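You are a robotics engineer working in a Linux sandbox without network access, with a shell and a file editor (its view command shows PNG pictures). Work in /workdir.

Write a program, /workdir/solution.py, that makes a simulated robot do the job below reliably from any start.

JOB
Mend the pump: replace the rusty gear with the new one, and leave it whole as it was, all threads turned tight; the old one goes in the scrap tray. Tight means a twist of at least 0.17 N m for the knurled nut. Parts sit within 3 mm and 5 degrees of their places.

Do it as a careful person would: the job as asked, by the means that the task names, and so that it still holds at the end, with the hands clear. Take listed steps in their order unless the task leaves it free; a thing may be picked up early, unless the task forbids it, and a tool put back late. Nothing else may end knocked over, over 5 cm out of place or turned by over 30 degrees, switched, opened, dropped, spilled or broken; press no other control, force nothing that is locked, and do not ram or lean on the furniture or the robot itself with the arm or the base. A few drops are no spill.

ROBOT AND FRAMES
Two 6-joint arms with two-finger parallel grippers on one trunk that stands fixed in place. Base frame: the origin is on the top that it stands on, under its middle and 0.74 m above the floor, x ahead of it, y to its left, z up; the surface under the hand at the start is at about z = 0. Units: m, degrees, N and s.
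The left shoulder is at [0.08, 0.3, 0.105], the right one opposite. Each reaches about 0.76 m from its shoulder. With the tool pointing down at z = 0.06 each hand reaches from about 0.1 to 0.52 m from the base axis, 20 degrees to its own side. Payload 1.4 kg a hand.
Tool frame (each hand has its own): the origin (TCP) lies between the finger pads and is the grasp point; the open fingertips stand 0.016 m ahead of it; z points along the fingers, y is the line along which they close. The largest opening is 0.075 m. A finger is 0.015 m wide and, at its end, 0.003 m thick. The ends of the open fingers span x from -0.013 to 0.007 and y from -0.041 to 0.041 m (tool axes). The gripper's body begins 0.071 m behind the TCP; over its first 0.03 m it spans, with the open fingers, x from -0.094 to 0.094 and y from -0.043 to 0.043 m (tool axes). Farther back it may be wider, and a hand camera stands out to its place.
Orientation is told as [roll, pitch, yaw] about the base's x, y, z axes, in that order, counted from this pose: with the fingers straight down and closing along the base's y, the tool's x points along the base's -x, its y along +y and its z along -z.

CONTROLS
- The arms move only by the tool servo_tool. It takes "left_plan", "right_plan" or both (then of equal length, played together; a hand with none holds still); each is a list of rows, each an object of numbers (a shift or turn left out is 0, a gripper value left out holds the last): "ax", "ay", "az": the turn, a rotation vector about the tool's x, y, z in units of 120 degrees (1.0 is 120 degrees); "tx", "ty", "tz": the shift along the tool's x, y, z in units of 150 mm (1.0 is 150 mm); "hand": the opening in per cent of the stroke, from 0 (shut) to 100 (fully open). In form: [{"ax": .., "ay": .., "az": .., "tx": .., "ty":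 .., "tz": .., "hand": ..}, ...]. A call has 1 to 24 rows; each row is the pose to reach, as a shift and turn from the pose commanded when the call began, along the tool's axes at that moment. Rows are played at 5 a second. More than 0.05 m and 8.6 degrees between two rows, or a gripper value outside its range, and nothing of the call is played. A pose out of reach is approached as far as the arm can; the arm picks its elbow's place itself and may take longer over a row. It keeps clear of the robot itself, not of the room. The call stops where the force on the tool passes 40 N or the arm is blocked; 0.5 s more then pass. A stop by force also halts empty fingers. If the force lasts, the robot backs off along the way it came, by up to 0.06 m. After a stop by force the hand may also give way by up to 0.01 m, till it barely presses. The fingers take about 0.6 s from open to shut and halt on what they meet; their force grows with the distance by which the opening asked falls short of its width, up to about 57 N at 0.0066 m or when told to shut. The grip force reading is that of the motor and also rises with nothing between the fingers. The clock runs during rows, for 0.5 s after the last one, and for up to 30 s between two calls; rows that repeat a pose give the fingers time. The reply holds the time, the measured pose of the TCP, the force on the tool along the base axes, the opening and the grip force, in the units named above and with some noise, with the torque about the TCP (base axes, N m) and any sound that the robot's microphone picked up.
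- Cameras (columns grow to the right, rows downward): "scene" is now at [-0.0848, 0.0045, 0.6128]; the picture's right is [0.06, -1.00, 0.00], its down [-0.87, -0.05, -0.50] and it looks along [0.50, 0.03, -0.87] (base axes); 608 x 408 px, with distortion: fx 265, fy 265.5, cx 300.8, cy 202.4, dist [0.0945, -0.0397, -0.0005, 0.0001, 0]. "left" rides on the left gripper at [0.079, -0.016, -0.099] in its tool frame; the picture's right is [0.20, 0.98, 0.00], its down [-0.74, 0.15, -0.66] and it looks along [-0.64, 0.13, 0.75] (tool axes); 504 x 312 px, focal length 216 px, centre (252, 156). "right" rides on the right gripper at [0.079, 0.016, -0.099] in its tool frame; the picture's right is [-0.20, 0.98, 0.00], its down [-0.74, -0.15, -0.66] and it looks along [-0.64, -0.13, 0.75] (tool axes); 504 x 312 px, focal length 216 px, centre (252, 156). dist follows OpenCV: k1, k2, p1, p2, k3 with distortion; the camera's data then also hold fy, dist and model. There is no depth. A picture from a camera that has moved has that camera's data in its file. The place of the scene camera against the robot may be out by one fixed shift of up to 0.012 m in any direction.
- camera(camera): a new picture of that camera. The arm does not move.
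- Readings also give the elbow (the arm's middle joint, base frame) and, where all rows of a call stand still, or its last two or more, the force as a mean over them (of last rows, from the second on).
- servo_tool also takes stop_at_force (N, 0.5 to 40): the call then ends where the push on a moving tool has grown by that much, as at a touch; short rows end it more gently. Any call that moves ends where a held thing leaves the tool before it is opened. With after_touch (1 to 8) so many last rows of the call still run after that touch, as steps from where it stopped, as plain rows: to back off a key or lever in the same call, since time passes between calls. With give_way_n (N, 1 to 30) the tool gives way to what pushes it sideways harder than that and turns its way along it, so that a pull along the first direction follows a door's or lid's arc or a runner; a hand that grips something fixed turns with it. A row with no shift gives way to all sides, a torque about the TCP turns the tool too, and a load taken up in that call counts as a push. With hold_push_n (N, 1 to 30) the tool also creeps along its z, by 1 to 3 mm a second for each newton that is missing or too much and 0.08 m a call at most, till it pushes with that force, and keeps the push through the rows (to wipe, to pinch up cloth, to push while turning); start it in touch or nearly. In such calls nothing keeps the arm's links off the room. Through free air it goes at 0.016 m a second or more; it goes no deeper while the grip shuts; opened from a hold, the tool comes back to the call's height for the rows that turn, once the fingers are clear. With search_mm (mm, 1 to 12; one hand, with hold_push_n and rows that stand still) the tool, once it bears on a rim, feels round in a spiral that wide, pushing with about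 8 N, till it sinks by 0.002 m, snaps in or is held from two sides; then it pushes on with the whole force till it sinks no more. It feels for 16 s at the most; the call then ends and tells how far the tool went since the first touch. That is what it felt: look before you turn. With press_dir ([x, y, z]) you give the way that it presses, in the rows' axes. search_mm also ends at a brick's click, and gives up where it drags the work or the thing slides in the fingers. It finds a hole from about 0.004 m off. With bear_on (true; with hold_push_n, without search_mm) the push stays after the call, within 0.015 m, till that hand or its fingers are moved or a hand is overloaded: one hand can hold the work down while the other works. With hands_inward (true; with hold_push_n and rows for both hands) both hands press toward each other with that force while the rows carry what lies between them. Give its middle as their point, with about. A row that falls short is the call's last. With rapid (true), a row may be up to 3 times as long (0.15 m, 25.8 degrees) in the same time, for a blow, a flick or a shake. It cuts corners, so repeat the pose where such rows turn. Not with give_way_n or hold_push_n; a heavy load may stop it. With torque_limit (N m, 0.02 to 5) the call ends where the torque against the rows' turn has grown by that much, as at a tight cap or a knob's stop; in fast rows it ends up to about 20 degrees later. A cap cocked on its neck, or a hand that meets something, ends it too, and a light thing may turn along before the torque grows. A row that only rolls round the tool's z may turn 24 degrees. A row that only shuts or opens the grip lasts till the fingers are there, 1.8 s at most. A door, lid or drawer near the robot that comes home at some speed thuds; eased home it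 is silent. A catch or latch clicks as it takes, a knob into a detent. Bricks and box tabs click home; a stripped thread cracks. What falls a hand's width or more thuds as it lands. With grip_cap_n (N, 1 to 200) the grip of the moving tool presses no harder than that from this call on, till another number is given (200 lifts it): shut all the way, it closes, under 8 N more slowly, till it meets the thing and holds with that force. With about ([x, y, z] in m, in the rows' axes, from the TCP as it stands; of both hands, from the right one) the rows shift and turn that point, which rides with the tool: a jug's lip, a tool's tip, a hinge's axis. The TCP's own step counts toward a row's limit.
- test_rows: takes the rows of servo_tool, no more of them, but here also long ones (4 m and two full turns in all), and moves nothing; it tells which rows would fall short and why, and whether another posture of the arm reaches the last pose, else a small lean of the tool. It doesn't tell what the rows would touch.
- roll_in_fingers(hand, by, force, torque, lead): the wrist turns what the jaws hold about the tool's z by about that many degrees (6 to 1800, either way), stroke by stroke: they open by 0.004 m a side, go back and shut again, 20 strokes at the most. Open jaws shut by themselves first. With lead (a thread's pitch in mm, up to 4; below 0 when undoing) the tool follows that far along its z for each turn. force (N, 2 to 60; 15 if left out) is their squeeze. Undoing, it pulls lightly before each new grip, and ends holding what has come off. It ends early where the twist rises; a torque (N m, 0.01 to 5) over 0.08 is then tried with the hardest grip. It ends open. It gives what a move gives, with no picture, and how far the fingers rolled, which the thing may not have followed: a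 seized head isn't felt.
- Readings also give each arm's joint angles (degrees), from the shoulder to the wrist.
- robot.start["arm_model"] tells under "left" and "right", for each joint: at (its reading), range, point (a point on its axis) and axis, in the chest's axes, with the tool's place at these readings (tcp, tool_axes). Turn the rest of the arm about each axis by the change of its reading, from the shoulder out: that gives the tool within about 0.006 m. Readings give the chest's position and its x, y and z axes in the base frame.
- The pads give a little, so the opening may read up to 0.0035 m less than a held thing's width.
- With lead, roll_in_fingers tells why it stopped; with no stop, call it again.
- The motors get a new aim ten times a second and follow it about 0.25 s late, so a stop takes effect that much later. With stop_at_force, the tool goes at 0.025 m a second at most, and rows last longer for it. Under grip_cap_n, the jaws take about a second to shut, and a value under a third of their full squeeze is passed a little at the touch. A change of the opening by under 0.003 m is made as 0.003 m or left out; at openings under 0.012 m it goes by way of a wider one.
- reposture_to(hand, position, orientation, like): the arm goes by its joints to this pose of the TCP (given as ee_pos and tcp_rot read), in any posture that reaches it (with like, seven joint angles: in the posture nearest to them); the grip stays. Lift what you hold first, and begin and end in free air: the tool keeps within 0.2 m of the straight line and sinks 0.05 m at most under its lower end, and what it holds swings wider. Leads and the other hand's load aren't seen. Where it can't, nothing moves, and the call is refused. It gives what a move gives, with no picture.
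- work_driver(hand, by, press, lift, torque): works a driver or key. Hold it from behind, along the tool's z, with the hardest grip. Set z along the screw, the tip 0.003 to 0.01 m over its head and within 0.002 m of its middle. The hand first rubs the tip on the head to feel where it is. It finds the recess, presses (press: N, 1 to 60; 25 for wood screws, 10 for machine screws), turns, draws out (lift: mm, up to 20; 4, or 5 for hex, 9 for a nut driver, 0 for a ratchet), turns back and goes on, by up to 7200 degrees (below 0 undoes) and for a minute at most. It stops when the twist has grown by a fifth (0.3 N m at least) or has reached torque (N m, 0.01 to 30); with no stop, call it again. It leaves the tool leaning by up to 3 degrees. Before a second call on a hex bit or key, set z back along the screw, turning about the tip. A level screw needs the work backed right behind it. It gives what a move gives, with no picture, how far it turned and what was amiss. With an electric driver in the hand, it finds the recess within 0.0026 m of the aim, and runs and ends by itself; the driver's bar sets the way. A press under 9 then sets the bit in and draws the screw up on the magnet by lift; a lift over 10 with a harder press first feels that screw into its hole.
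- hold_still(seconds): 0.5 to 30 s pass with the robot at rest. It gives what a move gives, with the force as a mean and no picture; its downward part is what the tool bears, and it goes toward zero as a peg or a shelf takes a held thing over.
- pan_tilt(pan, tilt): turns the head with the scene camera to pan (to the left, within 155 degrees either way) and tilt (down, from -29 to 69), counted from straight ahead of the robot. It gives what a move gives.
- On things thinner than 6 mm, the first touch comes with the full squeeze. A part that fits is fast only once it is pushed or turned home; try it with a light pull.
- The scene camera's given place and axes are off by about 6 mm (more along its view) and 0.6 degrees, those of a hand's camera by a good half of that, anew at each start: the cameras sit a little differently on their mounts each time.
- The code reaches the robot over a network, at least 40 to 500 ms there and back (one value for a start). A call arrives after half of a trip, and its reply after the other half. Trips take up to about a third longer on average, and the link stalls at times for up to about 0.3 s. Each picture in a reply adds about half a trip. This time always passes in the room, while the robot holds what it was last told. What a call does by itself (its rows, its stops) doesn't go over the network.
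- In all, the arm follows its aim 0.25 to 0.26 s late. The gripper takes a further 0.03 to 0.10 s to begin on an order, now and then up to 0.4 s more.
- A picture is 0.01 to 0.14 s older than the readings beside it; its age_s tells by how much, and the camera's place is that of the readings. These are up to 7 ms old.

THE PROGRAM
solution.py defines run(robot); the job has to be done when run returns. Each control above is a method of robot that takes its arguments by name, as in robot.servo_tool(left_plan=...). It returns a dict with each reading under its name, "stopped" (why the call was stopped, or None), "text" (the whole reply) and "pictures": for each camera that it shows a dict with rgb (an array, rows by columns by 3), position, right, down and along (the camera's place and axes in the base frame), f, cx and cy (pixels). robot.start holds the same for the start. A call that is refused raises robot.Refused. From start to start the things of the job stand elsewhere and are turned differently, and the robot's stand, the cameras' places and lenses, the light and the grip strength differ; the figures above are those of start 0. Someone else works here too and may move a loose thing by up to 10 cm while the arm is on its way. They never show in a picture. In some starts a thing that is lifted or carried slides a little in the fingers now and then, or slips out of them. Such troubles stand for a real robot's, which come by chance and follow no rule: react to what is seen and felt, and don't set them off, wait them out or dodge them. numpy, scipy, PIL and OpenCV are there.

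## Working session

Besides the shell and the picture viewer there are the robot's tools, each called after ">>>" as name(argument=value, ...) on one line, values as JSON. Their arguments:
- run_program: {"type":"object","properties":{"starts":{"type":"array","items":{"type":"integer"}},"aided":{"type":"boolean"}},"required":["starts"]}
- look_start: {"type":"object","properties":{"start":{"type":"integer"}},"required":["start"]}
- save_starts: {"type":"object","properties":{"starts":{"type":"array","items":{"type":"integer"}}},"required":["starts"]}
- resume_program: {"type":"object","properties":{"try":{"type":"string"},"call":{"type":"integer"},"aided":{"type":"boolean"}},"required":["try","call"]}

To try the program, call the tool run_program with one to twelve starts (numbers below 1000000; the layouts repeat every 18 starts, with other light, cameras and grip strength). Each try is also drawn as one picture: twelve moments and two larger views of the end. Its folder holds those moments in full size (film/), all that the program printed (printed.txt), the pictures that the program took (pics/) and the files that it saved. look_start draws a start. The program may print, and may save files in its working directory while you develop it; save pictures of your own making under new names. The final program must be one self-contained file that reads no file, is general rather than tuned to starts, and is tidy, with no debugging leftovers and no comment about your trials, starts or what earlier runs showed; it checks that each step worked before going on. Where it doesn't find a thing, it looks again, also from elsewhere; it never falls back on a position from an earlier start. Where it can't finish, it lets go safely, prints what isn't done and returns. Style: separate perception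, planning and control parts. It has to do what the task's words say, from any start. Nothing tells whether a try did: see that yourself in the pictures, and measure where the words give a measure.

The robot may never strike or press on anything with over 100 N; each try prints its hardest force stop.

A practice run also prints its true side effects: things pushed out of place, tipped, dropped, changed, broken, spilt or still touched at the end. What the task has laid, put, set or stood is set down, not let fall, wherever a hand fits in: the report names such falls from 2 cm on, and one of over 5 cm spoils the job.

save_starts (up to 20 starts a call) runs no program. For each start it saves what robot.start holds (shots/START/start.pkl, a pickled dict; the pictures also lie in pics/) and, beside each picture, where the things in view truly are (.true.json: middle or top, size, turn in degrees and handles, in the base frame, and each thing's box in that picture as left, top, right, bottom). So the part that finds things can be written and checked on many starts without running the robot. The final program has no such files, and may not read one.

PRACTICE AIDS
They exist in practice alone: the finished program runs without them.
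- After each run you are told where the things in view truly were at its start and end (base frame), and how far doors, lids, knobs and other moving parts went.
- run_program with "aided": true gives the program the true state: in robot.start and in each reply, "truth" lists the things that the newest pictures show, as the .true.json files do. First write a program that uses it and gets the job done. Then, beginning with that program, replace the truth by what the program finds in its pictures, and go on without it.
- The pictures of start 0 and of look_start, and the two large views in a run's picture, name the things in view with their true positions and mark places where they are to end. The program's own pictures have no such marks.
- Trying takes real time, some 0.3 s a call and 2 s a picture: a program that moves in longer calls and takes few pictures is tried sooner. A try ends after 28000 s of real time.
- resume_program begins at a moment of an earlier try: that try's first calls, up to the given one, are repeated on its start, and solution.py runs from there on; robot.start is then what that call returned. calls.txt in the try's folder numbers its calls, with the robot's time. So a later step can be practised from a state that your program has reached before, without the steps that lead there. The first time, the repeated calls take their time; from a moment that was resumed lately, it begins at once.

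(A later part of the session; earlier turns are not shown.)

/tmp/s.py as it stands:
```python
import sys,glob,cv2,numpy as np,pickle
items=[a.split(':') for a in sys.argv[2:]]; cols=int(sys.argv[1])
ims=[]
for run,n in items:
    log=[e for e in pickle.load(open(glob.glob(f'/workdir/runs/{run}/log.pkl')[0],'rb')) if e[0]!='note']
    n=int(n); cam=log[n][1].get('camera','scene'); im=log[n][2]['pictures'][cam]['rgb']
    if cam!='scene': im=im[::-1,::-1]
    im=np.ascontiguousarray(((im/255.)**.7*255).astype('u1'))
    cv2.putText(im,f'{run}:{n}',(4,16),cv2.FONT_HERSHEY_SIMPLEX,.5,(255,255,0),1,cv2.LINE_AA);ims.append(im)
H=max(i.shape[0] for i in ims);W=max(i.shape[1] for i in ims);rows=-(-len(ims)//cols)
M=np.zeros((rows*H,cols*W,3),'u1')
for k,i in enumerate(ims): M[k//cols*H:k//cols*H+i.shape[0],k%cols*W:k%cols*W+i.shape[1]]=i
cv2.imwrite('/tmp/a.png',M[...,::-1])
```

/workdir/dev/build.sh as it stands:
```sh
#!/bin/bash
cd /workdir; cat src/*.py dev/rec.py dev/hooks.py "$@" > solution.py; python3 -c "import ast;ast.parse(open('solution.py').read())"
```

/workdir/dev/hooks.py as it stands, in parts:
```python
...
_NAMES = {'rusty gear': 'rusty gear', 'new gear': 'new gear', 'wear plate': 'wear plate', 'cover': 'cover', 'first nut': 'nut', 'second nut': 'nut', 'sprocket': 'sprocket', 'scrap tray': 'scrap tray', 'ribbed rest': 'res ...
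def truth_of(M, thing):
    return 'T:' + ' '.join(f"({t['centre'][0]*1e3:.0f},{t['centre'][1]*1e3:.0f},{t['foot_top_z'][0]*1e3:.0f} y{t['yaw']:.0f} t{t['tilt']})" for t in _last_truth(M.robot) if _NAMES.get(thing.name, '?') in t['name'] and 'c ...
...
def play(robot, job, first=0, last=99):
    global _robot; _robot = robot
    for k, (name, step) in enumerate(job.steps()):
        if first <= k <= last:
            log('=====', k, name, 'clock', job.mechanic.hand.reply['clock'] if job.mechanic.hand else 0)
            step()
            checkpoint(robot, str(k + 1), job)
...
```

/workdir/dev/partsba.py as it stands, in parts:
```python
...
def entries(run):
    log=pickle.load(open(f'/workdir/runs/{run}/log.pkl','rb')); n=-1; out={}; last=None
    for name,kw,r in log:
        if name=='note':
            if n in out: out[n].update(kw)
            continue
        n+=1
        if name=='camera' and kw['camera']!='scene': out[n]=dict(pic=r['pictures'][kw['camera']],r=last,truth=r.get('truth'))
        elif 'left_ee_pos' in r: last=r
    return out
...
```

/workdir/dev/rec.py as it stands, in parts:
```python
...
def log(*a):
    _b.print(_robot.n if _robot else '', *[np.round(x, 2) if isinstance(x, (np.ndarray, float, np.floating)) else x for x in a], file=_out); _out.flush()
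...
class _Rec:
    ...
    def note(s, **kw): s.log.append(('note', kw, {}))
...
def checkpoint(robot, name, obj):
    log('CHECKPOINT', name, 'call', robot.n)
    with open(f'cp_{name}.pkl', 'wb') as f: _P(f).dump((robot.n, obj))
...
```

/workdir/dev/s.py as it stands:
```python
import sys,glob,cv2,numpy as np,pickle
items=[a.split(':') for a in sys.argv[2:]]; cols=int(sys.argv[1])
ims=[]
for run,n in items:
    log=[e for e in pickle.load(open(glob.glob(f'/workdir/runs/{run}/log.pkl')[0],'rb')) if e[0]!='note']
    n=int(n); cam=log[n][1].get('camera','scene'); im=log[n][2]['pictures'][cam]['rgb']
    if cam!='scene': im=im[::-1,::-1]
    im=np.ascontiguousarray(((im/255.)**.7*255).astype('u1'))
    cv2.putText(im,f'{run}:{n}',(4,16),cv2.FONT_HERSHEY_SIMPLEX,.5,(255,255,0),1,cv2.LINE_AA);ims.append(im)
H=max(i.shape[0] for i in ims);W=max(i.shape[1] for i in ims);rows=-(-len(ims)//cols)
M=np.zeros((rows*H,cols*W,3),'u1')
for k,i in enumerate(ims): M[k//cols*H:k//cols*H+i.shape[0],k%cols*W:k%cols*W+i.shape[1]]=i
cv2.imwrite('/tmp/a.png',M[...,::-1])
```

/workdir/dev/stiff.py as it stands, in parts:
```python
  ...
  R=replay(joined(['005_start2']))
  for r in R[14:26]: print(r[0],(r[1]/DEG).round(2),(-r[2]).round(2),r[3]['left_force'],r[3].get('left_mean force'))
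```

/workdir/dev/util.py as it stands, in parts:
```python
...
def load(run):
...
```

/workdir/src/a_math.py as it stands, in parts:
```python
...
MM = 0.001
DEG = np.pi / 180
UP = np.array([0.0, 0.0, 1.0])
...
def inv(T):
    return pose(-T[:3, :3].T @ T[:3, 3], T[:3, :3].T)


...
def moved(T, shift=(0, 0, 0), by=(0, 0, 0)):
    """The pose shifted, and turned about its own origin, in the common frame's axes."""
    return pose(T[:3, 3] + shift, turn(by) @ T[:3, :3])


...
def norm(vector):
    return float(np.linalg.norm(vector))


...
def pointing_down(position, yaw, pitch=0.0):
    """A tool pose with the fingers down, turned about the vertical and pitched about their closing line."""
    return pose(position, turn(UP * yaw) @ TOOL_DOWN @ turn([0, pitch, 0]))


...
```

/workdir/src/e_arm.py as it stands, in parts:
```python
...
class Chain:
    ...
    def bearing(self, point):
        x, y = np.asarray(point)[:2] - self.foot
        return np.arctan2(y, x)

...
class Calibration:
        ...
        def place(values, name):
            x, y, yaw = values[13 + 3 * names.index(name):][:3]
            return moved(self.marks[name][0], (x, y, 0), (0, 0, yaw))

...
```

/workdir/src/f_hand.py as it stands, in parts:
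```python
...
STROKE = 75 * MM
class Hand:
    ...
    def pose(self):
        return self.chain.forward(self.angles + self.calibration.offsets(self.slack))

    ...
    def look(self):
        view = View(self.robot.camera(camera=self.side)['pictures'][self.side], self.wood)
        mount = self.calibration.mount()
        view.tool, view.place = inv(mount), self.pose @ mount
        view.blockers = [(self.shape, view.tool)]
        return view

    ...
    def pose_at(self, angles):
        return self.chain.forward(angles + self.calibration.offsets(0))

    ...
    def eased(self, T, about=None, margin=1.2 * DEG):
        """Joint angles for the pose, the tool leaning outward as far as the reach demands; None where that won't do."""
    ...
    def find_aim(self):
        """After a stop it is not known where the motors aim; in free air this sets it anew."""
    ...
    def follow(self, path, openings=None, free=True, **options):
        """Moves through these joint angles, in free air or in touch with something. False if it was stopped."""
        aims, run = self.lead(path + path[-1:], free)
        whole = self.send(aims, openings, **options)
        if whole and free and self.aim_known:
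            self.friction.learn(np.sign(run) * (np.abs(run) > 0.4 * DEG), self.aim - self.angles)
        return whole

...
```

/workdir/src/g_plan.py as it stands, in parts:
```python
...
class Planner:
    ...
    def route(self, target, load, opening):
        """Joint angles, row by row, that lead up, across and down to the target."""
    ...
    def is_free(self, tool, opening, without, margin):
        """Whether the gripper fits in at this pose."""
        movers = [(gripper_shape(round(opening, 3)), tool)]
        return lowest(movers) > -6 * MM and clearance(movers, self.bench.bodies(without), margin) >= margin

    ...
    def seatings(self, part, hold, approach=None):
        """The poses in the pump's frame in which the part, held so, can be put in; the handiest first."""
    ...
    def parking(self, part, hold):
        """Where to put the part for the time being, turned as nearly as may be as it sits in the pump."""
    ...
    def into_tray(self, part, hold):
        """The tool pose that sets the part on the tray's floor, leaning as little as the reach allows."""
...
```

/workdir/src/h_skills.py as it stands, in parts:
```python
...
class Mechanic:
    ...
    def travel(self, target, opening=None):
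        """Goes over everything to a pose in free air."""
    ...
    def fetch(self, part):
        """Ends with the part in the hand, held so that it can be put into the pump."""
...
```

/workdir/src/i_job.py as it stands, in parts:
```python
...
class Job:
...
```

```bash
cd /workdir && grep -E "####|push|pull|drawn|rise|down|blocked|TROUBLE" runs/026_start2/log.txt | cut -c1-200
```

```text
11 ##### turn 90
19 drawn 12.0 0.54 [ -7.8   4.2 -10.9] 
20 drawn 24.0 25.62 [-3.2  3.3 -4.3] heard: pop
45    down 80.0 [ 2.1  -1.35 11.66 -0.36 -0.48  0.15] [ 3.9 -2.5  7.9] 
46 blocked [ 2.12 -1.2  12.02 -0.03 -0.37 -0.09]
53    down 79.66 [ 0.13 -0.09  6.   -0.03  0.03 -0.05] [ 3.  -2.1  1. ] 
54    down 73.0 [ 0.4   0.36  0.69  0.1  -0.1   0.09] [ 2.4 -2.5  4.9] 
55    push 8.0 [ 0.07  0.29  0.1  -0.23 -0.38  0.  ] [ 4.  -3.5  9.7] 
56    push 15.0 [-0.48 -0.19 -0.31 -0.37 -0.55  0.16] [ 5.5 -2.4 13.9] 
57    push 22.0 [-0.02  0.7  -1.32 -0.54 -1.56  0.05] [ 1.4 -0.5 14.4] 
58    push 29.0 [-0.48 -0.59 -1.81 -0.93 -1.84 -0.17] [ 2.3 -0.6 18.2] heard: snap
60    pull [-1.16  0.14  0.3  -0.01  0.29 -0.07] [-3.3  2.4 -9.3] 
64    rise sprocket -1.02 0.17 0.41 T:(340,165,74 y1 t0)
64 ##### turn 45
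72 drawn 12.0 0.82 [ -6.    3.  -12.7] 
73 drawn 24.0 20.44 [-3.4  2.  -6.1] heard: pop
99    down 80.0 [ 0.13  0.02  6.34 -0.    0.    0.01] [-0.5  0.2  1.2] 
100    down 73.0 [ 0.26 -0.23  1.36 -0.    0.03  0.01] [ 1.2 -1.6  5.3] 
101    push 8.0 [ 0.22 -0.12  1.05  0.    0.02 -0.  ] [ 5.4 -3.6  9.7] 
102    push 15.0 [-0.14  0.05  0.64 -0.29 -0.57 -0.  ] [ 5.4 -3.2 13.6] 
103    push 22.0 [-0.53  0.15  0.12 -0.44 -1.34 -0.17] [ 5.3 -1.8 17.4] 
104    push 29.0 [-0.51 -0.26 -0.97 -0.94 -1.62 -0.41] [ 3.7 -3.7 20.5] heard: snap
106    pull [-0.62 -0.11  1.04  0.04  0.49 -0.05] [-5.4  4.2 -5.9] 
110    rise sprocket -0.81 0.35 0.44 T:(340,165,74 y45 t0)
110 ##### turn 45
116 drawn 12.0 1.02 [ -4.9   4.2 -11.4] 
117 drawn 24.0 1.65 [ -6.4   6.4 -19.7] 
118 drawn 31.0 31.88 [ 5.9 -3.7  0.7] heard: pop
144    down 80.0 [-0.87 -0.73  5.17 -0.2   0.14 -0.22] [ 1.6 -0.2  1.9] 
145    down 73.0 [-0.46 -0.05  0.86  0.03  0.1   0.23] [ 2.2 -2.   5.8] 
146    push 8.0 [-0.4   0.13  0.65 -0.09 -0.32  0.2 ] [ 3.1 -3.2 10.5] 
147    push 15.0 [-0.57 -0.    0.06 -0.4  -0.64  0.18] [ 4.9 -3.3 12.7] 
148    push 22.0 [-0.45  0.3  -0.45 -0.56 -1.19  0.18] [ 3.6 -2.9 17.4] 
149    push 29.0 [-0.57 -0.32 -1.53 -1.   -1.6   0.14] [ 3.7 -4.2 20.3] heard: snap
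151    pull [-1.08  0.28  0.76  0.31  0.66  0.15] [-3.4  2.8 -8.2] 
155    rise sprocket -0.89 0.3 0.42 T:(340,165,74 y90 t0)
```

```bash
cd /workdir
cat > dev/m.py <<'E'
def main(robot):
    job = Job(robot); M = job.mechanic; B = job.bench
    rng = np.random.default_rng(int(abs(robot.start['left_force'][0] * 1e3 + robot.start['left_ee_pos'][2] * 1e6)))
    play(robot, job, 0, 2); H = M.hand
    def drop(part, target):
        path = M.planner.route(target, [(part.shape, M.hold)], H.opening)
        near = [k for k, a in enumerate(path) if norm((H.pose_at(a) - B.pump.place)[:2, 3]) < 0.11 and k > 0] or [1]
        k = min(rng.choice(near), len(path) - 1)
        M.held = None; part.place = None
        H.follow(path[:k + 2], {max(0, k - 1): part.opening}); H.find_aim()
        at = (H.pose @ M.hold)[:3, 3]
        log('DROP', part.name, at / MM); checkpoint(robot, 'drop_' + part.name.replace(' ', '_'), job)
        robot.note(drop=part.name)
        H.look(); log(truth_of(M, part))
        c = B.pump.place[:3, 3] * (1, 1, 0); bearing = H.chain.bearing(c)
        for back, height, turned in ((0.02, 0.14, 0), (0.02, 0.13, -80), (0.02, 0.13, 85)):
            try: M.travel(pointing_down(c + UP * height, bearing + turned * DEG) @ pose([back, 0, 0]), STROKE)
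            except Trouble as t: log('T', t); continue
            H.look(); log('VIEW', part.name, truth_of(M, part))
        seen = []
        for e in robot.log[::-1]:
            if e[0] == 'note': break
            if e[0] == 'camera': seen += [t for t in e[2].get('truth') or [] if _NAMES[part.name] in t['name'] and 'centre' in t]
        seen = [t for t in seen if all(norm(np.array(t['centre']) - k) > 0.004 for k in known)]
        if part in B.nuts: seen = [t for t in seen if not (part is B.nuts[0] and norm(np.array(t['centre'][:2]) - (B.pump.place @ B.nuts[1].seat)[:2, 3]) < 0.02 and t['tilt'] == 0 and t['centre'][2] > 0.07)]
        if seen:
            t = seen[0]; p = np.array(t['centre']); known.append(p); log('LANDED', part.name, t, (p - c) / MM)
            for turned in (-40, 40):
                tool = pointing_down(p + UP * 0.1, H.chain.bearing(p) + turned * DEG) @ pose([0.02, 0, 0])
                tool[2, 3] = max(tool[2, 3], 0.125) if norm((p - c)[:2]) < 0.16 else tool[2, 3]
                a = H.eased(tool, p)
                try:
                    if a is not None and M.planner.is_free(H.pose_at(a), STROKE, None, 0.012): M.travel(H.pose_at(a), STROKE); H.look(); log('CLOSE', part.name, truth_of(M, part))
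                except Trouble as t: log('T', t)
        else: log('LANDED', part.name, 'unseen')
    known = []
    def off_and_drop(part):
        (M.unscrew if part in B.nuts else M.take_out)(part)
        if part is B.old_gear: drop(part, moved(M.planner.into_tray(part, M.hold), UP * 0.045))
        else: drop(part, moved(M.planner.parking(part, M.hold) @ inv(M.hold), UP * 0.03))
    def in_and_drop(part):
        M.fetch(part); seat = next(M.planner.seatings(part, M.hold))
        drop(part, B.pump.place @ moved(seat, UP * (part.mouth + 0.016 - seat[2, 3])) @ inv(M.hold))
    try:
        if rng.random() < 0.5:
            for part in (B.sprocket, *B.nuts, B.cover): off_and_drop(part)
        else:
            play(robot, job, 3, 7)
            off_and_drop(B.old_gear)
            for part in (B.new_gear, B.nuts[0], B.sprocket, B.plate, B.cover): in_and_drop(part)
    except Trouble as t:
        log('TROUBLE', t)
E
dev/build.sh dev/m.py
```

```text
(no output)
```

>>> run_program(starts=[18,19,20,21,22,26,27,29,32,33,34,35], aided=true)

```text
start 18: the program ran to its end; ended at 325 s after 138 calls; force stops 0; side effects: none; picture: runs/027_start18/film.png
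truly, at the start (base frame, m): new gear middle [0.226, -0.095, 0.018], turned 155.0 degrees; brass wear plate middle [0.34, 0.15, 0.049], turned -90.0 degrees; pump cover middle [0.34, 0.15, 0.062], turned -90.0 degrees; knurled nut middle [0.34, 0.2, 0.073], turned -90.0 degrees; knurled nut middle [0.34, 0.1, 0.073], turned -90.0 degrees; drive sprocket middle [0.34, 0.165, 0.079], turned -90.0 degrees; scrap tray top [0.36, -0.16, 0.004], turned -90.0 degrees; ribbed rest middle [0.37, 0.385, 0.009], turned -90.0 degrees; scrap tray middle [0.36, -0.16, 0.015], turned -90.0 degrees; leaflet middle [0.578, 0.244, 0.133], turned -85.0 degrees
truly, at the end (base frame, m): long drive gear middle [0.34, 0.165, 0.056], turned -91.0 degrees; new gear middle [0.226, -0.095, 0.018], turned 155.0 degrees; brass wear plate middle [0.34, 0.15, 0.049], turned -90.0 degrees; pump cover middle [0.341, 0.15, 0.062], turned -90.0 degrees; knurled nut middle [0.332, 0.317, 0.012], turned 74.0 degrees; knurled nut middle [0.352, 0.111, 0.073], turned -101.0 degrees; drive sprocket middle [0.157, 0.126, 0.006], turned 16.0 degrees; scrap tray top [0.36, -0.16, 0.004], turned -90.0 degrees; leaflet middle [0.578, 0.244, 0.133], turned -85.0 degrees; ribbed rest middle [0.37, 0.386, 0.009], turned -91.0 degrees; scrap tray middle [0.36, -0.16, 0.015], turned -90.0 degrees

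start 19: the program ran to its end; ended at 280 s after 98 calls; force stops 0; side effects: none; picture: runs/027_start19/film.png
truly, at the start (base frame, m): new gear middle [0.427, 0.154, 0.018], turned 35.0 degrees; brass wear plate middle [0.34, 0.15, 0.049], turned -90.0 degrees; pump cover middle [0.34, 0.15, 0.062], turned -90.0 degrees; knurled nut middle [0.34, 0.2, 0.073], turned -90.0 degrees; knurled nut middle [0.34, 0.1, 0.073], turned -90.0 degrees; drive sprocket middle [0.34, 0.165, 0.079], turned -90.0 degrees; scrap tray top [0.244, -0.094, 0.004], turned -7.0 degrees; ribbed rest middle [0.37, 0.385, 0.009], turned -90.0 degrees; leaflet middle [0.628, 0.184, 0.133], turned -96.0 degrees; scrap tray middle [0.244, -0.094, 0.015], turned -7.0 degrees
truly, at the end (base frame, m): long drive gear middle [0.34, 0.165, 0.056], turned -90.0 degrees; new gear middle [0.427, 0.154, 0.018], turned 35.0 degrees; brass wear plate middle [0.34, 0.15, 0.049], turned -90.0 degrees; pump cover middle [0.34, 0.15, 0.062], turned -90.0 degrees; knurled nut middle [0.228, 0.095, 0.012], turned 70.0 degrees; knurled nut middle [0.291, 0.271, 0.012], turned -20.0 degrees; drive sprocket middle [0.226, 0.154, 0.006], turned -90.0 degrees; scrap tray top [0.244, -0.094, 0.004], turned -7.0 degrees; ribbed rest middle [0.37, 0.385, 0.009], turned -90.0 degrees; scrap tray middle [0.244, -0.094, 0.015], turned -7.0 degrees; leaflet middle [0.628, 0.184, 0.133], turned -96.0 degrees

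start 20: the program ran to its end; ended at 319 s after 128 calls; force stops 0; side effects: none; picture: runs/027_start20/film.png
truly, at the start (base frame, m): new gear middle [0.362, 0.007, 0.018], turned 58.0 degrees; brass wear plate middle [0.34, 0.15, 0.049], turned -90.0 degrees; pump cover middle [0.34, 0.15, 0.062], turned -90.0 degrees; knurled nut middle [0.34, 0.2, 0.073], turned -90.0 degrees; knurled nut middle [0.34, 0.1, 0.073], turned -90.0 degrees; drive sprocket middle [0.34, 0.165, 0.079], turned -90.0 degrees; scrap tray top [0.36, -0.16, 0.004], turned -90.0 degrees; ribbed rest middle [0.37, 0.385, 0.009], turned -90.0 degrees; scrap tray middle [0.36, -0.16, 0.015], turned -90.0 degrees; leaflet middle [0.632, 0.069, 0.133], turned -91.0 degrees
truly, at the end (base frame, m):

start 21: the program ran to its end; ended at 78 s after 43 calls; force stops 0; side effects: op nut0 is still touched; picture: runs/027_start21/film.png
truly, at the start (base frame, m): new gear middle [0.25, 0.02, 0.018], turned -172.0 degrees; brass wear plate middle [0.34, 0.15, 0.049], turned -90.0 degrees; pump cover middle [0.34, 0.15, 0.062], turned -90.0 degrees; knurled nut middle [0.34, 0.2, 0.073], turned -90.0 degrees; knurled nut middle [0.34, 0.1, 0.073], turned -90.0 degrees; drive sprocket middle [0.34, 0.165, 0.079], turned -90.0 degrees; scrap tray top [0.36, -0.16, 0.004], turned -90.0 degrees; ribbed rest middle [0.37, 0.385, 0.009], turned -90.0 degrees; scrap tray middle [0.36, -0.16, 0.015], turned -90.0 degrees; leaflet middle [0.62, 0.153, 0.133], turned -86.0 degrees
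truly, at the end (base frame, m): long drive gear middle [0.34, 0.165, 0.056], turned -91.0 degrees; new gear middle [0.25, 0.02, 0.018], turned -172.0 degrees; brass wear plate middle [0.34, 0.15, 0.049], turned -90.0 degrees; pump cover middle [0.34, 0.15, 0.062], turned -90.0 degrees; knurled nut middle [0.34, 0.2, 0.075], turned -31.0 degrees; knurled nut middle [0.34, 0.1, 0.073], turned -90.0 degrees; drive sprocket middle [0.34, 0.164, 0.081], turned -32.0 degrees; scrap tray top [0.36, -0.16, 0.004], turned -90.0 degrees; ribbed rest middle [0.37, 0.385, 0.009], turned -90.0 degrees; leaflet middle [0.62, 0.153, 0.133], turned -86.0 degrees; scrap tray middle [0.36, -0.16, 0.015], turned -90.0 degrees

start 22: the program ran to its end; ended at 315 s after 141 calls; force stops 0; side effects: none; picture: runs/027_start22/film.png
truly, at the start (base frame, m): new gear middle [0.414, 0.114, 0.018], turned 41.0 degrees; brass wear plate middle [0.29, 0.15, 0.049], turned -90.0 degrees; pump cover middle [0.29, 0.15, 0.062], turned -90.0 degrees; knurled nut middle [0.29, 0.2, 0.073], turned -90.0 degrees; knurled nut middle [0.29, 0.1, 0.073], turned -90.0 degrees; drive sprocket middle [0.29, 0.165, 0.079], turned -90.0 degrees; scrap tray top [0.178, -0.09, 0.004], turned -86.0 degrees; ribbed rest middle [0.32, 0.385, 0.009], turned -90.0 degrees; leaflet middle [0.574, 0.225, 0.133], turned -86.0 degrees; scrap tray middle [0.178, -0.09, 0.015], turned -86.0 degrees
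truly, at the end (base frame, m): long drive gear middle [0.29, 0.165, 0.056], turned -92.0 degrees; new gear middle [0.414, 0.114, 0.018], turned 41.0 degrees; brass wear plate middle [0.29, 0.15, 0.049], turned -90.0 degrees; pump cover middle [0.29, 0.15, 0.062], turned -90.0 degrees; knurled nut middle [0.397, 0.188, 0.012], turned 97.0 degrees; knurled nut middle [0.201, 0.12, 0.015], turned -44.0 degrees; drive sprocket middle [0.187, 0.102, 0.006], turned -168.0 degrees; scrap tray top [0.178, -0.09, 0.004], turned -86.0 degrees; ribbed rest middle [0.32, 0.385, 0.009], turned -90.0 degrees; scrap tray middle [0.178, -0.09, 0.015], turned -86.0 degrees; leaflet middle [0.574, 0.225, 0.133], turned -86.0 degrees

start 26: the program ran to its end; ended at 333 s after 145 calls; force stops 0; side effects: none; picture: runs/027_start26/film.png
truly, at the start (base frame, m): new gear middle [0.279, 0.276, 0.018], turned -150.0 degrees; brass wear plate middle [0.34, 0.15, 0.049], turned -90.0 degrees; pump cover middle [0.34, 0.15, 0.062], turned -90.0 degrees; knurled nut middle [0.34, 0.2, 0.073], turned -90.0 degrees; knurled nut middle [0.34, 0.1, 0.073], turned -90.0 degrees; drive sprocket middle [0.34, 0.165, 0.079], turned -90.0 degrees; scrap tray top [0.36, -0.16, 0.004], turned -90.0 degrees; ribbed rest middle [0.37, 0.385, 0.009], turned -90.0 degrees; scrap tray middle [0.36, -0.16, 0.015], turned -90.0 degrees; leaflet middle [0.599, 0.185, 0.133], turned -93.0 degrees
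truly, at the end (base frame, m): long drive gear middle [0.34, 0.165, 0.056], turned -91.0 degrees; new gear middle [0.279, 0.276, 0.018], turned -150.0 degrees; brass wear plate middle [0.34, 0.15, 0.049], turned -90.0 degrees; pump cover middle [0.34, 0.151, 0.062], turned -90.0 degrees; knurled nut middle [0.397, 0.306, 0.012], turned -64.0 degrees; knurled nut middle [0.262, 0.172, 0.016], turned -78.0 degrees; drive sprocket middle [0.213, 0.15, 0.006], turned -129.0 degrees; scrap tray top [0.36, -0.16, 0.004], turned -90.0 degrees; ribbed rest middle [0.37, 0.385, 0.009], turned -90.0 degrees; leaflet middle [0.599, 0.185, 0.133], turned -93.0 degrees; scrap tray middle [0.36, -0.16, 0.015], turned -90.0 degrees

start 27: the program ran to its end; ended at 309 s after 138 calls; force stops 0; side effects: none; picture: runs/027_start27/film.png
truly, at the start (base frame, m): new gear middle [0.286, -0.159, 0.018], turned 51.0 degrees; brass wear plate middle [0.34, 0.05, 0.049], turned -90.0 degrees; pump cover middle [0.34, 0.05, 0.062], turned -90.0 degrees; knurled nut middle [0.34, 0.1, 0.073], turned -90.0 degrees; knurled nut middle [0.34, 0.0, 0.073], turned -90.0 degrees; drive sprocket middle [0.34, 0.065, 0.079], turned -90.0 degrees; scrap tray top [0.36, -0.26, 0.004], turned -90.0 degrees; ribbed rest middle [0.37, 0.285, 0.009], turned -90.0 degrees; scrap tray middle [0.36, -0.26, 0.015], turned -90.0 degrees; leaflet middle [0.623, 0.087, 0.133], turned -91.0 degrees
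truly, at the end (base frame, m): long drive gear middle [0.34, 0.065, 0.056], turned -90.0 degrees; new gear middle [0.286, -0.159, 0.018], turned 51.0 degrees; brass wear plate middle [0.34, 0.05, 0.049], turned -90.0 degrees; pump cover middle [0.417, 0.227, 0.019], turned -7.0 degrees; knurled nut middle [0.261, 0.033, 0.016], turned -155.0 degrees; knurled nut middle [0.29, 0.022, 0.02], turned 87.0 degrees; drive sprocket middle [0.233, 0.054, 0.006], turned -88.0 degrees; rusty gear middle [0.34, 0.035, 0.044], turned -72.0 degrees; scrap tray top [0.36, -0.26, 0.004], turned -90.0 degrees; ribbed rest middle [0.37, 0.291, 0.009], turned -90.0 degrees; scrap tray middle [0.36, -0.26, 0.015], turned -90.0 degrees; leaflet middle [0.623, 0.087, 0.133], turned -91.0 degrees

start 29: the program ran to its end; ended at 514 s after 277 calls; force stops 0; side effects: none; picture: runs/027_start29/film.png
truly, at the start (base frame, m): new gear middle [0.308, -0.04, 0.018], turned -119.0 degrees; brass wear plate middle [0.34, 0.15, 0.049], turned -90.0 degrees; pump cover middle [0.34, 0.15, 0.062], turned -90.0 degrees; knurled nut middle [0.34, 0.2, 0.073], turned -90.0 degrees; knurled nut middle [0.34, 0.1, 0.073], turned -90.0 degrees; drive sprocket middle [0.34, 0.165, 0.079], turned -90.0 degrees; scrap tray top [0.36, -0.16, 0.004], turned -90.0 degrees; ribbed rest middle [0.37, 0.385, 0.009], turned -90.0 degrees; scrap tray middle [0.36, -0.16, 0.015], turned -90.0 degrees; leaflet middle [0.584, 0.05, 0.133], turned -86.0 degrees
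truly, at the end (base frame, m): long drive gear middle [0.341, 0.165, 0.056], turned -86.0 degrees; new gear middle [0.461, 0.154, 0.018], turned 140.0 degrees; brass wear plate middle [0.44, 0.22, 0.013], turned -55.0 degrees; pump cover middle [0.354, 0.285, 0.019], turned -94.0 degrees; knurled nut middle [0.193, 0.335, 0.012], turned 6.0 degrees; knurled nut middle [0.171, 0.128, 0.012], turned -80.0 degrees; drive sprocket middle [0.232, 0.148, 0.006], turned -90.0 degrees; rusty gear middle [0.344, 0.136, 0.052], turned 79.0 degrees; scrap tray top [0.36, -0.16, 0.004], turned -90.0 degrees; ribbed rest middle [0.37, 0.385, 0.009], turned -90.0 degrees; scrap tray middle [0.36, -0.16, 0.015], turned -90.0 degrees; leaflet middle [0.586, 0.05, 0.133], turned -87.0 degrees

start 32: the program ran to its end; ended at 313 s after 138 calls; force stops 0; side effects: none; picture: runs/027_start32/film.png
truly, at the start (base frame, m): new gear middle [0.187, 0.044, 0.018], turned 98.0 degrees; brass wear plate middle [0.34, 0.15, 0.049], turned -90.0 degrees; pump cover middle [0.34, 0.15, 0.062], turned -90.0 degrees; knurled nut middle [0.34, 0.2, 0.073], turned -90.0 degrees; knurled nut middle [0.34, 0.1, 0.073], turned -90.0 degrees; drive sprocket middle [0.34, 0.165, 0.079], turned -90.0 degrees; scrap tray top [0.36, -0.16, 0.004], turned -90.0 degrees; ribbed rest middle [0.37, 0.385, 0.009], turned -90.0 degrees; scrap tray middle [0.36, -0.16, 0.015], turned -90.0 degrees; leaflet middle [0.624, 0.267, 0.133], turned -91.0 degrees
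truly, at the end (base frame, m): long drive gear middle [0.34, 0.165, 0.056], turned -91.0 degrees; new gear middle [0.187, 0.044, 0.018], turned 98.0 degrees; brass wear plate middle [0.34, 0.15, 0.049], turned -90.0 degrees; pump cover middle [0.341, 0.15, 0.062], turned -90.0 degrees; knurled nut middle [0.234, 0.154, 0.012], turned 71.0 degrees; knurled nut middle [0.241, 0.047, 0.012], turned 43.0 degrees; drive sprocket middle [0.51, 0.092, 0.017], turned 146.0 degrees; scrap tray top [0.36, -0.16, 0.004], turned -90.0 degrees; ribbed rest middle [0.37, 0.385, 0.009], turned -90.0 degrees; scrap tray middle [0.36, -0.16, 0.015], turned -90.0 degrees; leaflet middle [0.624, 0.267, 0.133], turned -91.0 degrees

start 33: the program ran to its end; ended at 526 s after 281 calls; force stops 0; side effects: op worn was dropped, not set down; picture: runs/027_start33/film.png
truly, at the start (base frame, m): new gear middle [0.245, -0.048, 0.018], turned -146.0 degrees; brass wear plate middle [0.34, 0.1, 0.049], turned -90.0 degrees; pump cover middle [0.34, 0.1, 0.062], turned -90.0 degrees; knurled nut middle [0.34, 0.15, 0.073], turned -90.0 degrees; knurled nut middle [0.34, 0.05, 0.073], turned -90.0 degrees; drive sprocket middle [0.34, 0.115, 0.079], turned -90.0 degrees; scrap tray top [0.36, -0.21, 0.004], turned -90.0 degrees; ribbed rest middle [0.37, 0.335, 0.009], turned -90.0 degrees; scrap tray middle [0.36, -0.21, 0.015], turned -90.0 degrees; leaflet middle [0.625, 0.015, 0.133], turned -97.0 degrees
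truly, at the end (base frame, m): long drive gear middle [0.339, 0.115, 0.056], turned -88.0 degrees; new gear middle [0.322, -0.1, 0.015], turned -142.0 degrees; brass wear plate middle [0.471, 0.131, 0.003], turned -80.0 degrees; pump cover middle [0.457, 0.154, 0.016], turned -93.0 degrees; knurled nut middle [0.282, 0.12, 0.02], turned -7.0 degrees; knurled nut middle [0.235, 0.037, 0.012], turned 92.0 degrees; drive sprocket middle [0.216, 0.096, 0.006], turned -97.0 degrees; rusty gear middle [0.5, -0.102, 0.018], turned -85.0 degrees; scrap tray top [0.36, -0.21, 0.004], turned -90.0 degrees; leaflet middle [0.625, 0.015, 0.133], turned -97.0 degrees; ribbed rest middle [0.37, 0.335, 0.009], turned -90.0 degrees; scrap tray middle [0.36, -0.21, 0.015], turned -90.0 degrees

start 34: the program ran to its end; ended at 518 s after 269 calls; force stops 0; side effects: none; picture: runs/027_start34/film.png
truly, at the start (base frame, m): new gear middle [0.203, 0.134, 0.018], turned 157.0 degrees; brass wear plate middle [0.34, 0.15, 0.049], turned -90.0 degrees; pump cover middle [0.34, 0.15, 0.062], turned -90.0 degrees; knurled nut middle [0.34, 0.2, 0.073], turned -90.0 degrees; knurled nut middle [0.34, 0.1, 0.073], turned -90.0 degrees; drive sprocket middle [0.34, 0.165, 0.079], turned -90.0 degrees; scrap tray top [0.36, -0.16, 0.004], turned -90.0 degrees; ribbed rest middle [0.37, 0.385, 0.009], turned -90.0 degrees; scrap tray middle [0.36, -0.16, 0.015], turned -90.0 degrees; leaflet middle [0.599, 0.116, 0.133], turned -90.0 degrees
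truly, at the end (base frame, m): long drive gear middle [0.34, 0.166, 0.056], turned -90.0 degrees; new gear middle [0.46, 0.26, 0.017], turned -41.0 degrees; brass wear plate middle [0.417, 0.185, 0.011], turned -33.0 degrees; pump cover middle [0.347, 0.272, 0.024], turned -85.0 degrees; knurled nut middle [0.164, 0.15, 0.012], turned -126.0 degrees; knurled nut middle [0.152, 0.109, 0.012], turned 56.0 degrees; drive sprocket middle [0.262, 0.185, 0.008], turned -89.0 degrees; rusty gear middle [0.334, 0.134, 0.051], turned -53.0 degrees; scrap tray top [0.36, -0.16, 0.004], turned -90.0 degrees; ribbed rest middle [0.37, 0.388, 0.009], turned -91.0 degrees; scrap tray middle [0.36, -0.16, 0.015], turned -90.0 degrees; leaflet middle [0.601, 0.116, 0.133], turned -91.0 degrees

start 35: the program ran to its end; ended at 312 s after 133 calls; force stops 0; side effects: none; picture: runs/027_start35/film.png
truly, at the start (base frame, m): new gear middle [0.288, -0.058, 0.018], turned -115.0 degrees; brass wear plate middle [0.34, 0.1, 0.049], turned -90.0 degrees; pump cover middle [0.34, 0.1, 0.062], turned -90.0 degrees; knurled nut middle [0.34, 0.15, 0.073], turned -90.0 degrees; knurled nut middle [0.34, 0.05, 0.073], turned -90.0 degrees; drive sprocket middle [0.34, 0.115, 0.079], turned -90.0 degrees; scrap tray top [0.36, -0.21, 0.004], turned -90.0 degrees; ribbed rest middle [0.37, 0.335, 0.009], turned -90.0 degrees; scrap tray middle [0.36, -0.21, 0.015], turned -90.0 degrees; leaflet middle [0.59, -0.012, 0.133], turned -86.0 degrees
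truly, at the end (base frame, m):
```

```bash
cd /workdir; for d in runs/027_*; do echo "== $d"; grep -E "DROP|LANDED|TROUBLE|SLIPPED| T " $d/log.txt | sed -E "s/\{'name.*'yaw': ([-0-9.]+), 'tilt': ([0-9]+).*\}/yaw \1 tilt \2/" | cut -c1-150; done
```

```text
== runs/027_start18
21 DROP sprocket [234.97 149.5   87.39]
28 LANDED sprocket yaw 16.0 tilt 0 [-189.89  -29.55    6.  ]
63 DROP first nut [311.19 191.43  91.37]
70 LANDED first nut yaw 74.0 tilt 84 [-14.48 160.4   12.  ]
104 DROP second nut [320.77 113.5   94.17]
111 LANDED second nut yaw -80.0 tilt 0 [ -7.74 -55.23  81.  ]
127 DROP cover [353.46 168.94 100.98]
134 LANDED cover yaw -90.0 tilt 0 [-6.21 -6.11 62.  ]
== runs/027_start19
98 SLIPPED second nut 0.0 stopped in row 11 (left hand): the held thing left the tool; the commanded pose is now the measured one STOPPED:stopped in r
98 TROUBLE the second nut slipped from the fingers
== runs/027_start20
24 DROP sprocket [235.17 148.92  29.18]
31 LANDED sprocket yaw -98.0 tilt 0 [-112.69    1.11    6.  ]
66 DROP first nut [235.75 149.47  52.85]
73 LANDED first nut unseen
103 DROP second nut [234.46 149.78  88.72]
110 LANDED second nut unseen
121 DROP cover [364.88 279.61  95.62]
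128 LANDED cover unseen
== runs/027_start21
23 DROP sprocket [310.8  153.79 104.02]
30 LANDED sprocket yaw -90.0 tilt 18 [ 3.22 15.48 86.  ]
43 TROUBLE the fingers lost the first nut
== runs/027_start22
24 DROP sprocket [185.75 126.27  67.42]
31 LANDED sprocket yaw -116.0 tilt 24 [-73.68 -40.02   9.  ]
66 DROP first nut [278.78 189.59  92.56]
73 LANDED first nut yaw 97.0 tilt 180 [109.28  39.51  12.  ]
108 DROP second nut [178.74 126.78  91.49]
115 LANDED second nut yaw -44.0 tilt 33 [-88.1 -27.2  15. ]
130 DROP cover [303.31 178.01 101.22]
137 LANDED cover yaw -90.0 tilt 0 [ 2.25  1.85 62.  ]
== runs/027_start26
25 DROP sprocket [249.72 147.2   51.52]
32 LANDED sprocket yaw -129.0 tilt 0 [-131.22    4.48    6.  ]
69 DROP first nut [291.95 165.39  94.67]
76 LANDED first nut yaw -64.0 tilt 90 [ 52.4  160.46  12.  ]
110 DROP second nut [233.76 150.92  41.35]
117 LANDED second nut yaw -78.0 tilt 158 [-83.28  26.51  16.  ]
134 DROP cover [357.49 200.78  99.25]
141 LANDED cover yaw -90.0 tilt 0 [-4.12  6.23 62.  ]
== runs/027_start27
23 DROP sprocket [222.42  54.32  29.15]
30 LANDED sprocket yaw -88.0 tilt 0 [-99.34   4.12   6.  ]
63 DROP first nut [223.77  53.91  53.43]
70 LANDED first nut yaw -155.0 tilt 160 [-71.86 -17.41  16.  ]
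106 DROP second nut [233.29  47.3   92.28]
113 LANDED second nut yaw 87.0 tilt 0 [-42.47 -27.82  20.  ]
127 DROP cover [331.94 153.67  94.73]
134 LANDED cover yaw -7.0 tilt 19 [ 84.2  177.44  19.  ]
== runs/027_start29
157 DROP rusty gear [356.22  68.45  96.34]
164 LANDED rusty gear yaw 70.0 tilt 101 [ -2.07 -17.09  55.  ]
181 DROP new gear [345.95 138.41  63.49]
188 LANDED new gear yaw 140.0 tilt 0 [114.93   0.91  18.  ]
203 DROP first nut [345.16 204.42  91.95]
210 LANDED first nut yaw 6.0 tilt 90 [-153.07  181.91   12.  ]
223 DROP sprocket [237.74 149.3   52.97]
230 LANDED sprocket yaw -90.0 tilt 0 [-114.07   -5.09    6.  ]
245 DROP wear plate [344.52 149.8  103.12]
252 LANDED wear plate yaw -55.0 tilt 166 [93.93 66.91 13.  ]
266 DROP cover [359.6  205.76 100.33]
273 LANDED cover yaw -94.0 tilt 0 [  7.93 131.91  19.  ]
== runs/027_start32
23 DROP sprocket [328.96 150.36 102.7 ]
30 LANDED sprocket yaw 146.0 tilt 90 [157.63 -52.87  17.  ]
65 DROP first nut [248.12 150.37  66.64]
72 LANDED first nut yaw 70.0 tilt 0 [-118.64    9.47   12.  ]
105 DROP second nut [246.49 138.8   40.75]
112 LANDED second nut yaw 43.0 tilt 180 [-111.87  -96.99   12.  ]
127 DROP cover [362.1  199.97 101.57]
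134 LANDED cover yaw -90.0 tilt 0 [-11.43   6.2   62.  ]
== runs/027_start33
162 DROP rusty gear [338.79   2.06  95.62]
169 LANDED rusty gear yaw -85.0 tilt 90 [ 169.43 -197.17   18.  ]
183 DROP new gear [304.81  30.94  96.01]
190 LANDED new gear yaw -142.0 tilt 127 [  -8.57 -195.17   15.  ]
204 DROP first nut [306.69 140.11  80.71]
211 LANDED first nut yaw -7.0 tilt 90 [-48.57  24.83  20.  ]
225 DROP sprocket [318.27 106.91  99.05]
232 LANDED sprocket yaw -97.0 tilt 180 [-114.57    0.83    6.  ]
247 DROP wear plate [331.16  98.59 100.05]
254 LANDED wear plate yaw -80.0 tilt 180 [139.43  35.83   3.  ]
270 DROP cover [328.41  95.23 103.11]
277 LANDED cover yaw -93.0 tilt 0 [126.43  58.83  16.  ]
== runs/027_start34
155 DROP rusty gear [366.44  99.9   96.39]
162 LANDED rusty gear yaw -53.0 tilt 84 [-30.63 -10.77  51.  ]
176 DROP new gear [365.49 130.81  66.77]
183 LANDED new gear yaw -41.0 tilt 90 [ 95.37 115.23  17.  ]
197 DROP first nut [308.29 125.79  98.31]
204 LANDED first nut yaw -126.0 tilt 90 [-200.63    5.23   12.  ]
217 DROP sprocket [342.14 166.18  97.97]
224 LANDED sprocket yaw -89.0 tilt 13 [-102.63   40.23    8.  ]
238 DROP wear plate [364.83 144.31 104.39]
245 LANDED wear plate yaw -30.0 tilt 10 [48.37 44.23 12.  ]
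258 DROP cover [373.54 194.93  99.95]
265 LANDED cover yaw -85.0 tilt 19 [-17.63 127.23  24.  ]
== runs/027_start35
23 DROP sprocket [256.6  102.17  83.57]
30 LANDED sprocket yaw 124.0 tilt 180 [-82.55  39.77   6.  ]
65 DROP first nut [235.73 102.59  27.65]
72 LANDED first nut yaw 90.0 tilt 0 [-103.69   -1.45   12.  ]
109 DROP second nut [280.17  78.04  95.71]
116 LANDED second nut unseen
126 DROP cover [362.19 206.42 104.01]
133 LANDED cover unseen
```

```bash
cd /workdir && grep -A9 "DROP first" runs/027_start20/log.txt | cut -c1-200; grep -A9 "DROP second" runs/027_start35/log.txt | cut -c1-200;  python3 dev/s.py 3 027_start20:67 027_start20:69 027_start20:73 027_start35:110 027_start35:112 027_start35:116; python3 - <<'E'
import pickle,json
for run,ns in (('027_start20',(33,35,67,69)),('027_start35',(76,110))):
    log=[e for e in pickle.load(open(f'/workdir/runs/{run}/log.pkl','rb')) if e[0]!='note']
    for n in ns: print(run,n,log[n][0],str(log[n][2].get('truth'))[:300])
E
```

```text
66 DROP first nut [235.75 149.47  52.85]
66 CHECKPOINT drop_first_nut call 66
67 T:
68 travelled 11 rows [-0.19 -0.7  -0.66 -0.1   0.24  0.15]
69 VIEW first nut T:
70 travelled 8 rows [ 0.71  0.16 -0.23  0.22 -0.01 -0.17]
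71 VIEW first nut T:
72 travelled 16 rows [-1.22 -0.79  0.68 -0.24  0.2   0.15]
73 VIEW first nut T:
73 LANDED first nut unseen
109 DROP second nut [280.17  78.04  95.71]
109 CHECKPOINT drop_second_nut call 109
110 T:
111 travelled 9 rows [-1.28 -2.06  0.18 -0.32 -0.01  0.07]
112 VIEW second nut T:
113 travelled 8 rows [ 1.39 -0.23  0.52  0.08 -0.13 -0.08]
114 VIEW second nut T:
115 travelled 16 rows [-1.   -1.24  0.33 -0.2   0.26  0.21]
116 VIEW second nut T:
116 LANDED second nut unseen
027_start20 33 camera [{'name': 'long drive gear', 'centre': [0.34, 0.165, 0.056], 'size': [0.036, 0.034, 0.06], 'yaw': -91.0, 'tilt': 0, 'foot_top_z': [0.026, 0.086]}, {'name': 'new gear', 'centre': [0.362, 0.007, 0.018], 'size': [0.036, 0.034, 0.035], 'yaw': 58.0, 'tilt': 0, 'foot_top_z': [0.0, 0.035]}, {'name': 'brass
027_start20 35 camera [{'name': 'long drive gear', 'centre': [0.34, 0.165, 0.056], 'size': [0.036, 0.034, 0.06], 'yaw': -91.0, 'tilt': 0, 'foot_top_z': [0.026, 0.086]}, {'name': 'new gear', 'centre': [0.362, 0.007, 0.018], 'size': [0.036, 0.034, 0.035], 'yaw': 58.0, 'tilt': 0, 'foot_top_z': [0.0, 0.035]}, {'name': 'brass
027_start20 67 camera []
027_start20 69 camera []
027_start35 76 camera [{'name': 'long drive gear', 'centre': [0.34, 0.115, 0.056], 'size': [0.036, 0.034, 0.06], 'yaw': -90.0, 'tilt': 0, 'foot_top_z': [0.026, 0.086]}, {'name': 'new gear', 'centre': [0.288, -0.058, 0.018], 'size': [0.036, 0.034, 0.035], 'yaw': -115.0, 'tilt': 0, 'foot_top_z': [0.0, 0.035]}, {'name': 'br
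027_start35 110 camera []
```

View /tmp/a.png

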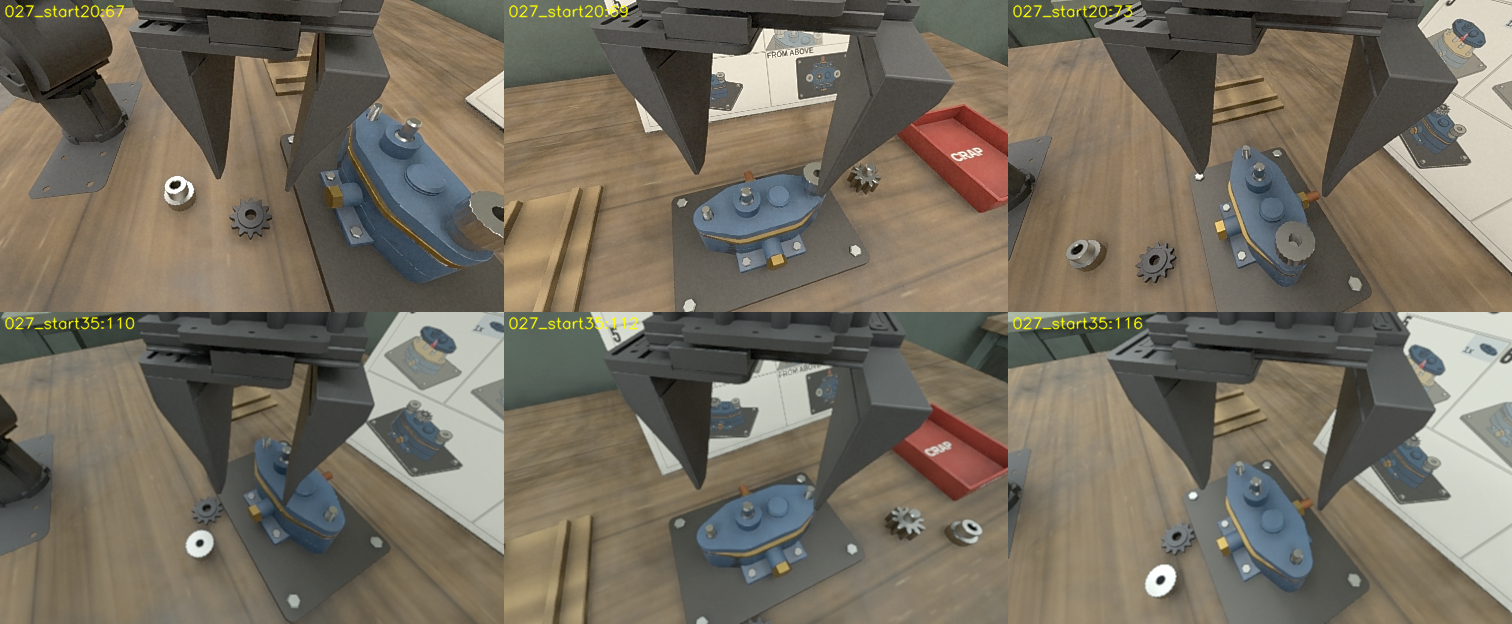

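```bash
cd /workdir && python3 dev/s.py 3 027_start33:256 027_start33:258 027_start29:254 027_start34:247 027_start34:166 027_start29:166 027_start34:267 027_start32:32 027_start21:32 027_start33:192 027_start33:213 027_start34:185 2>&1 | tail -3
```

```text
(no output)
```

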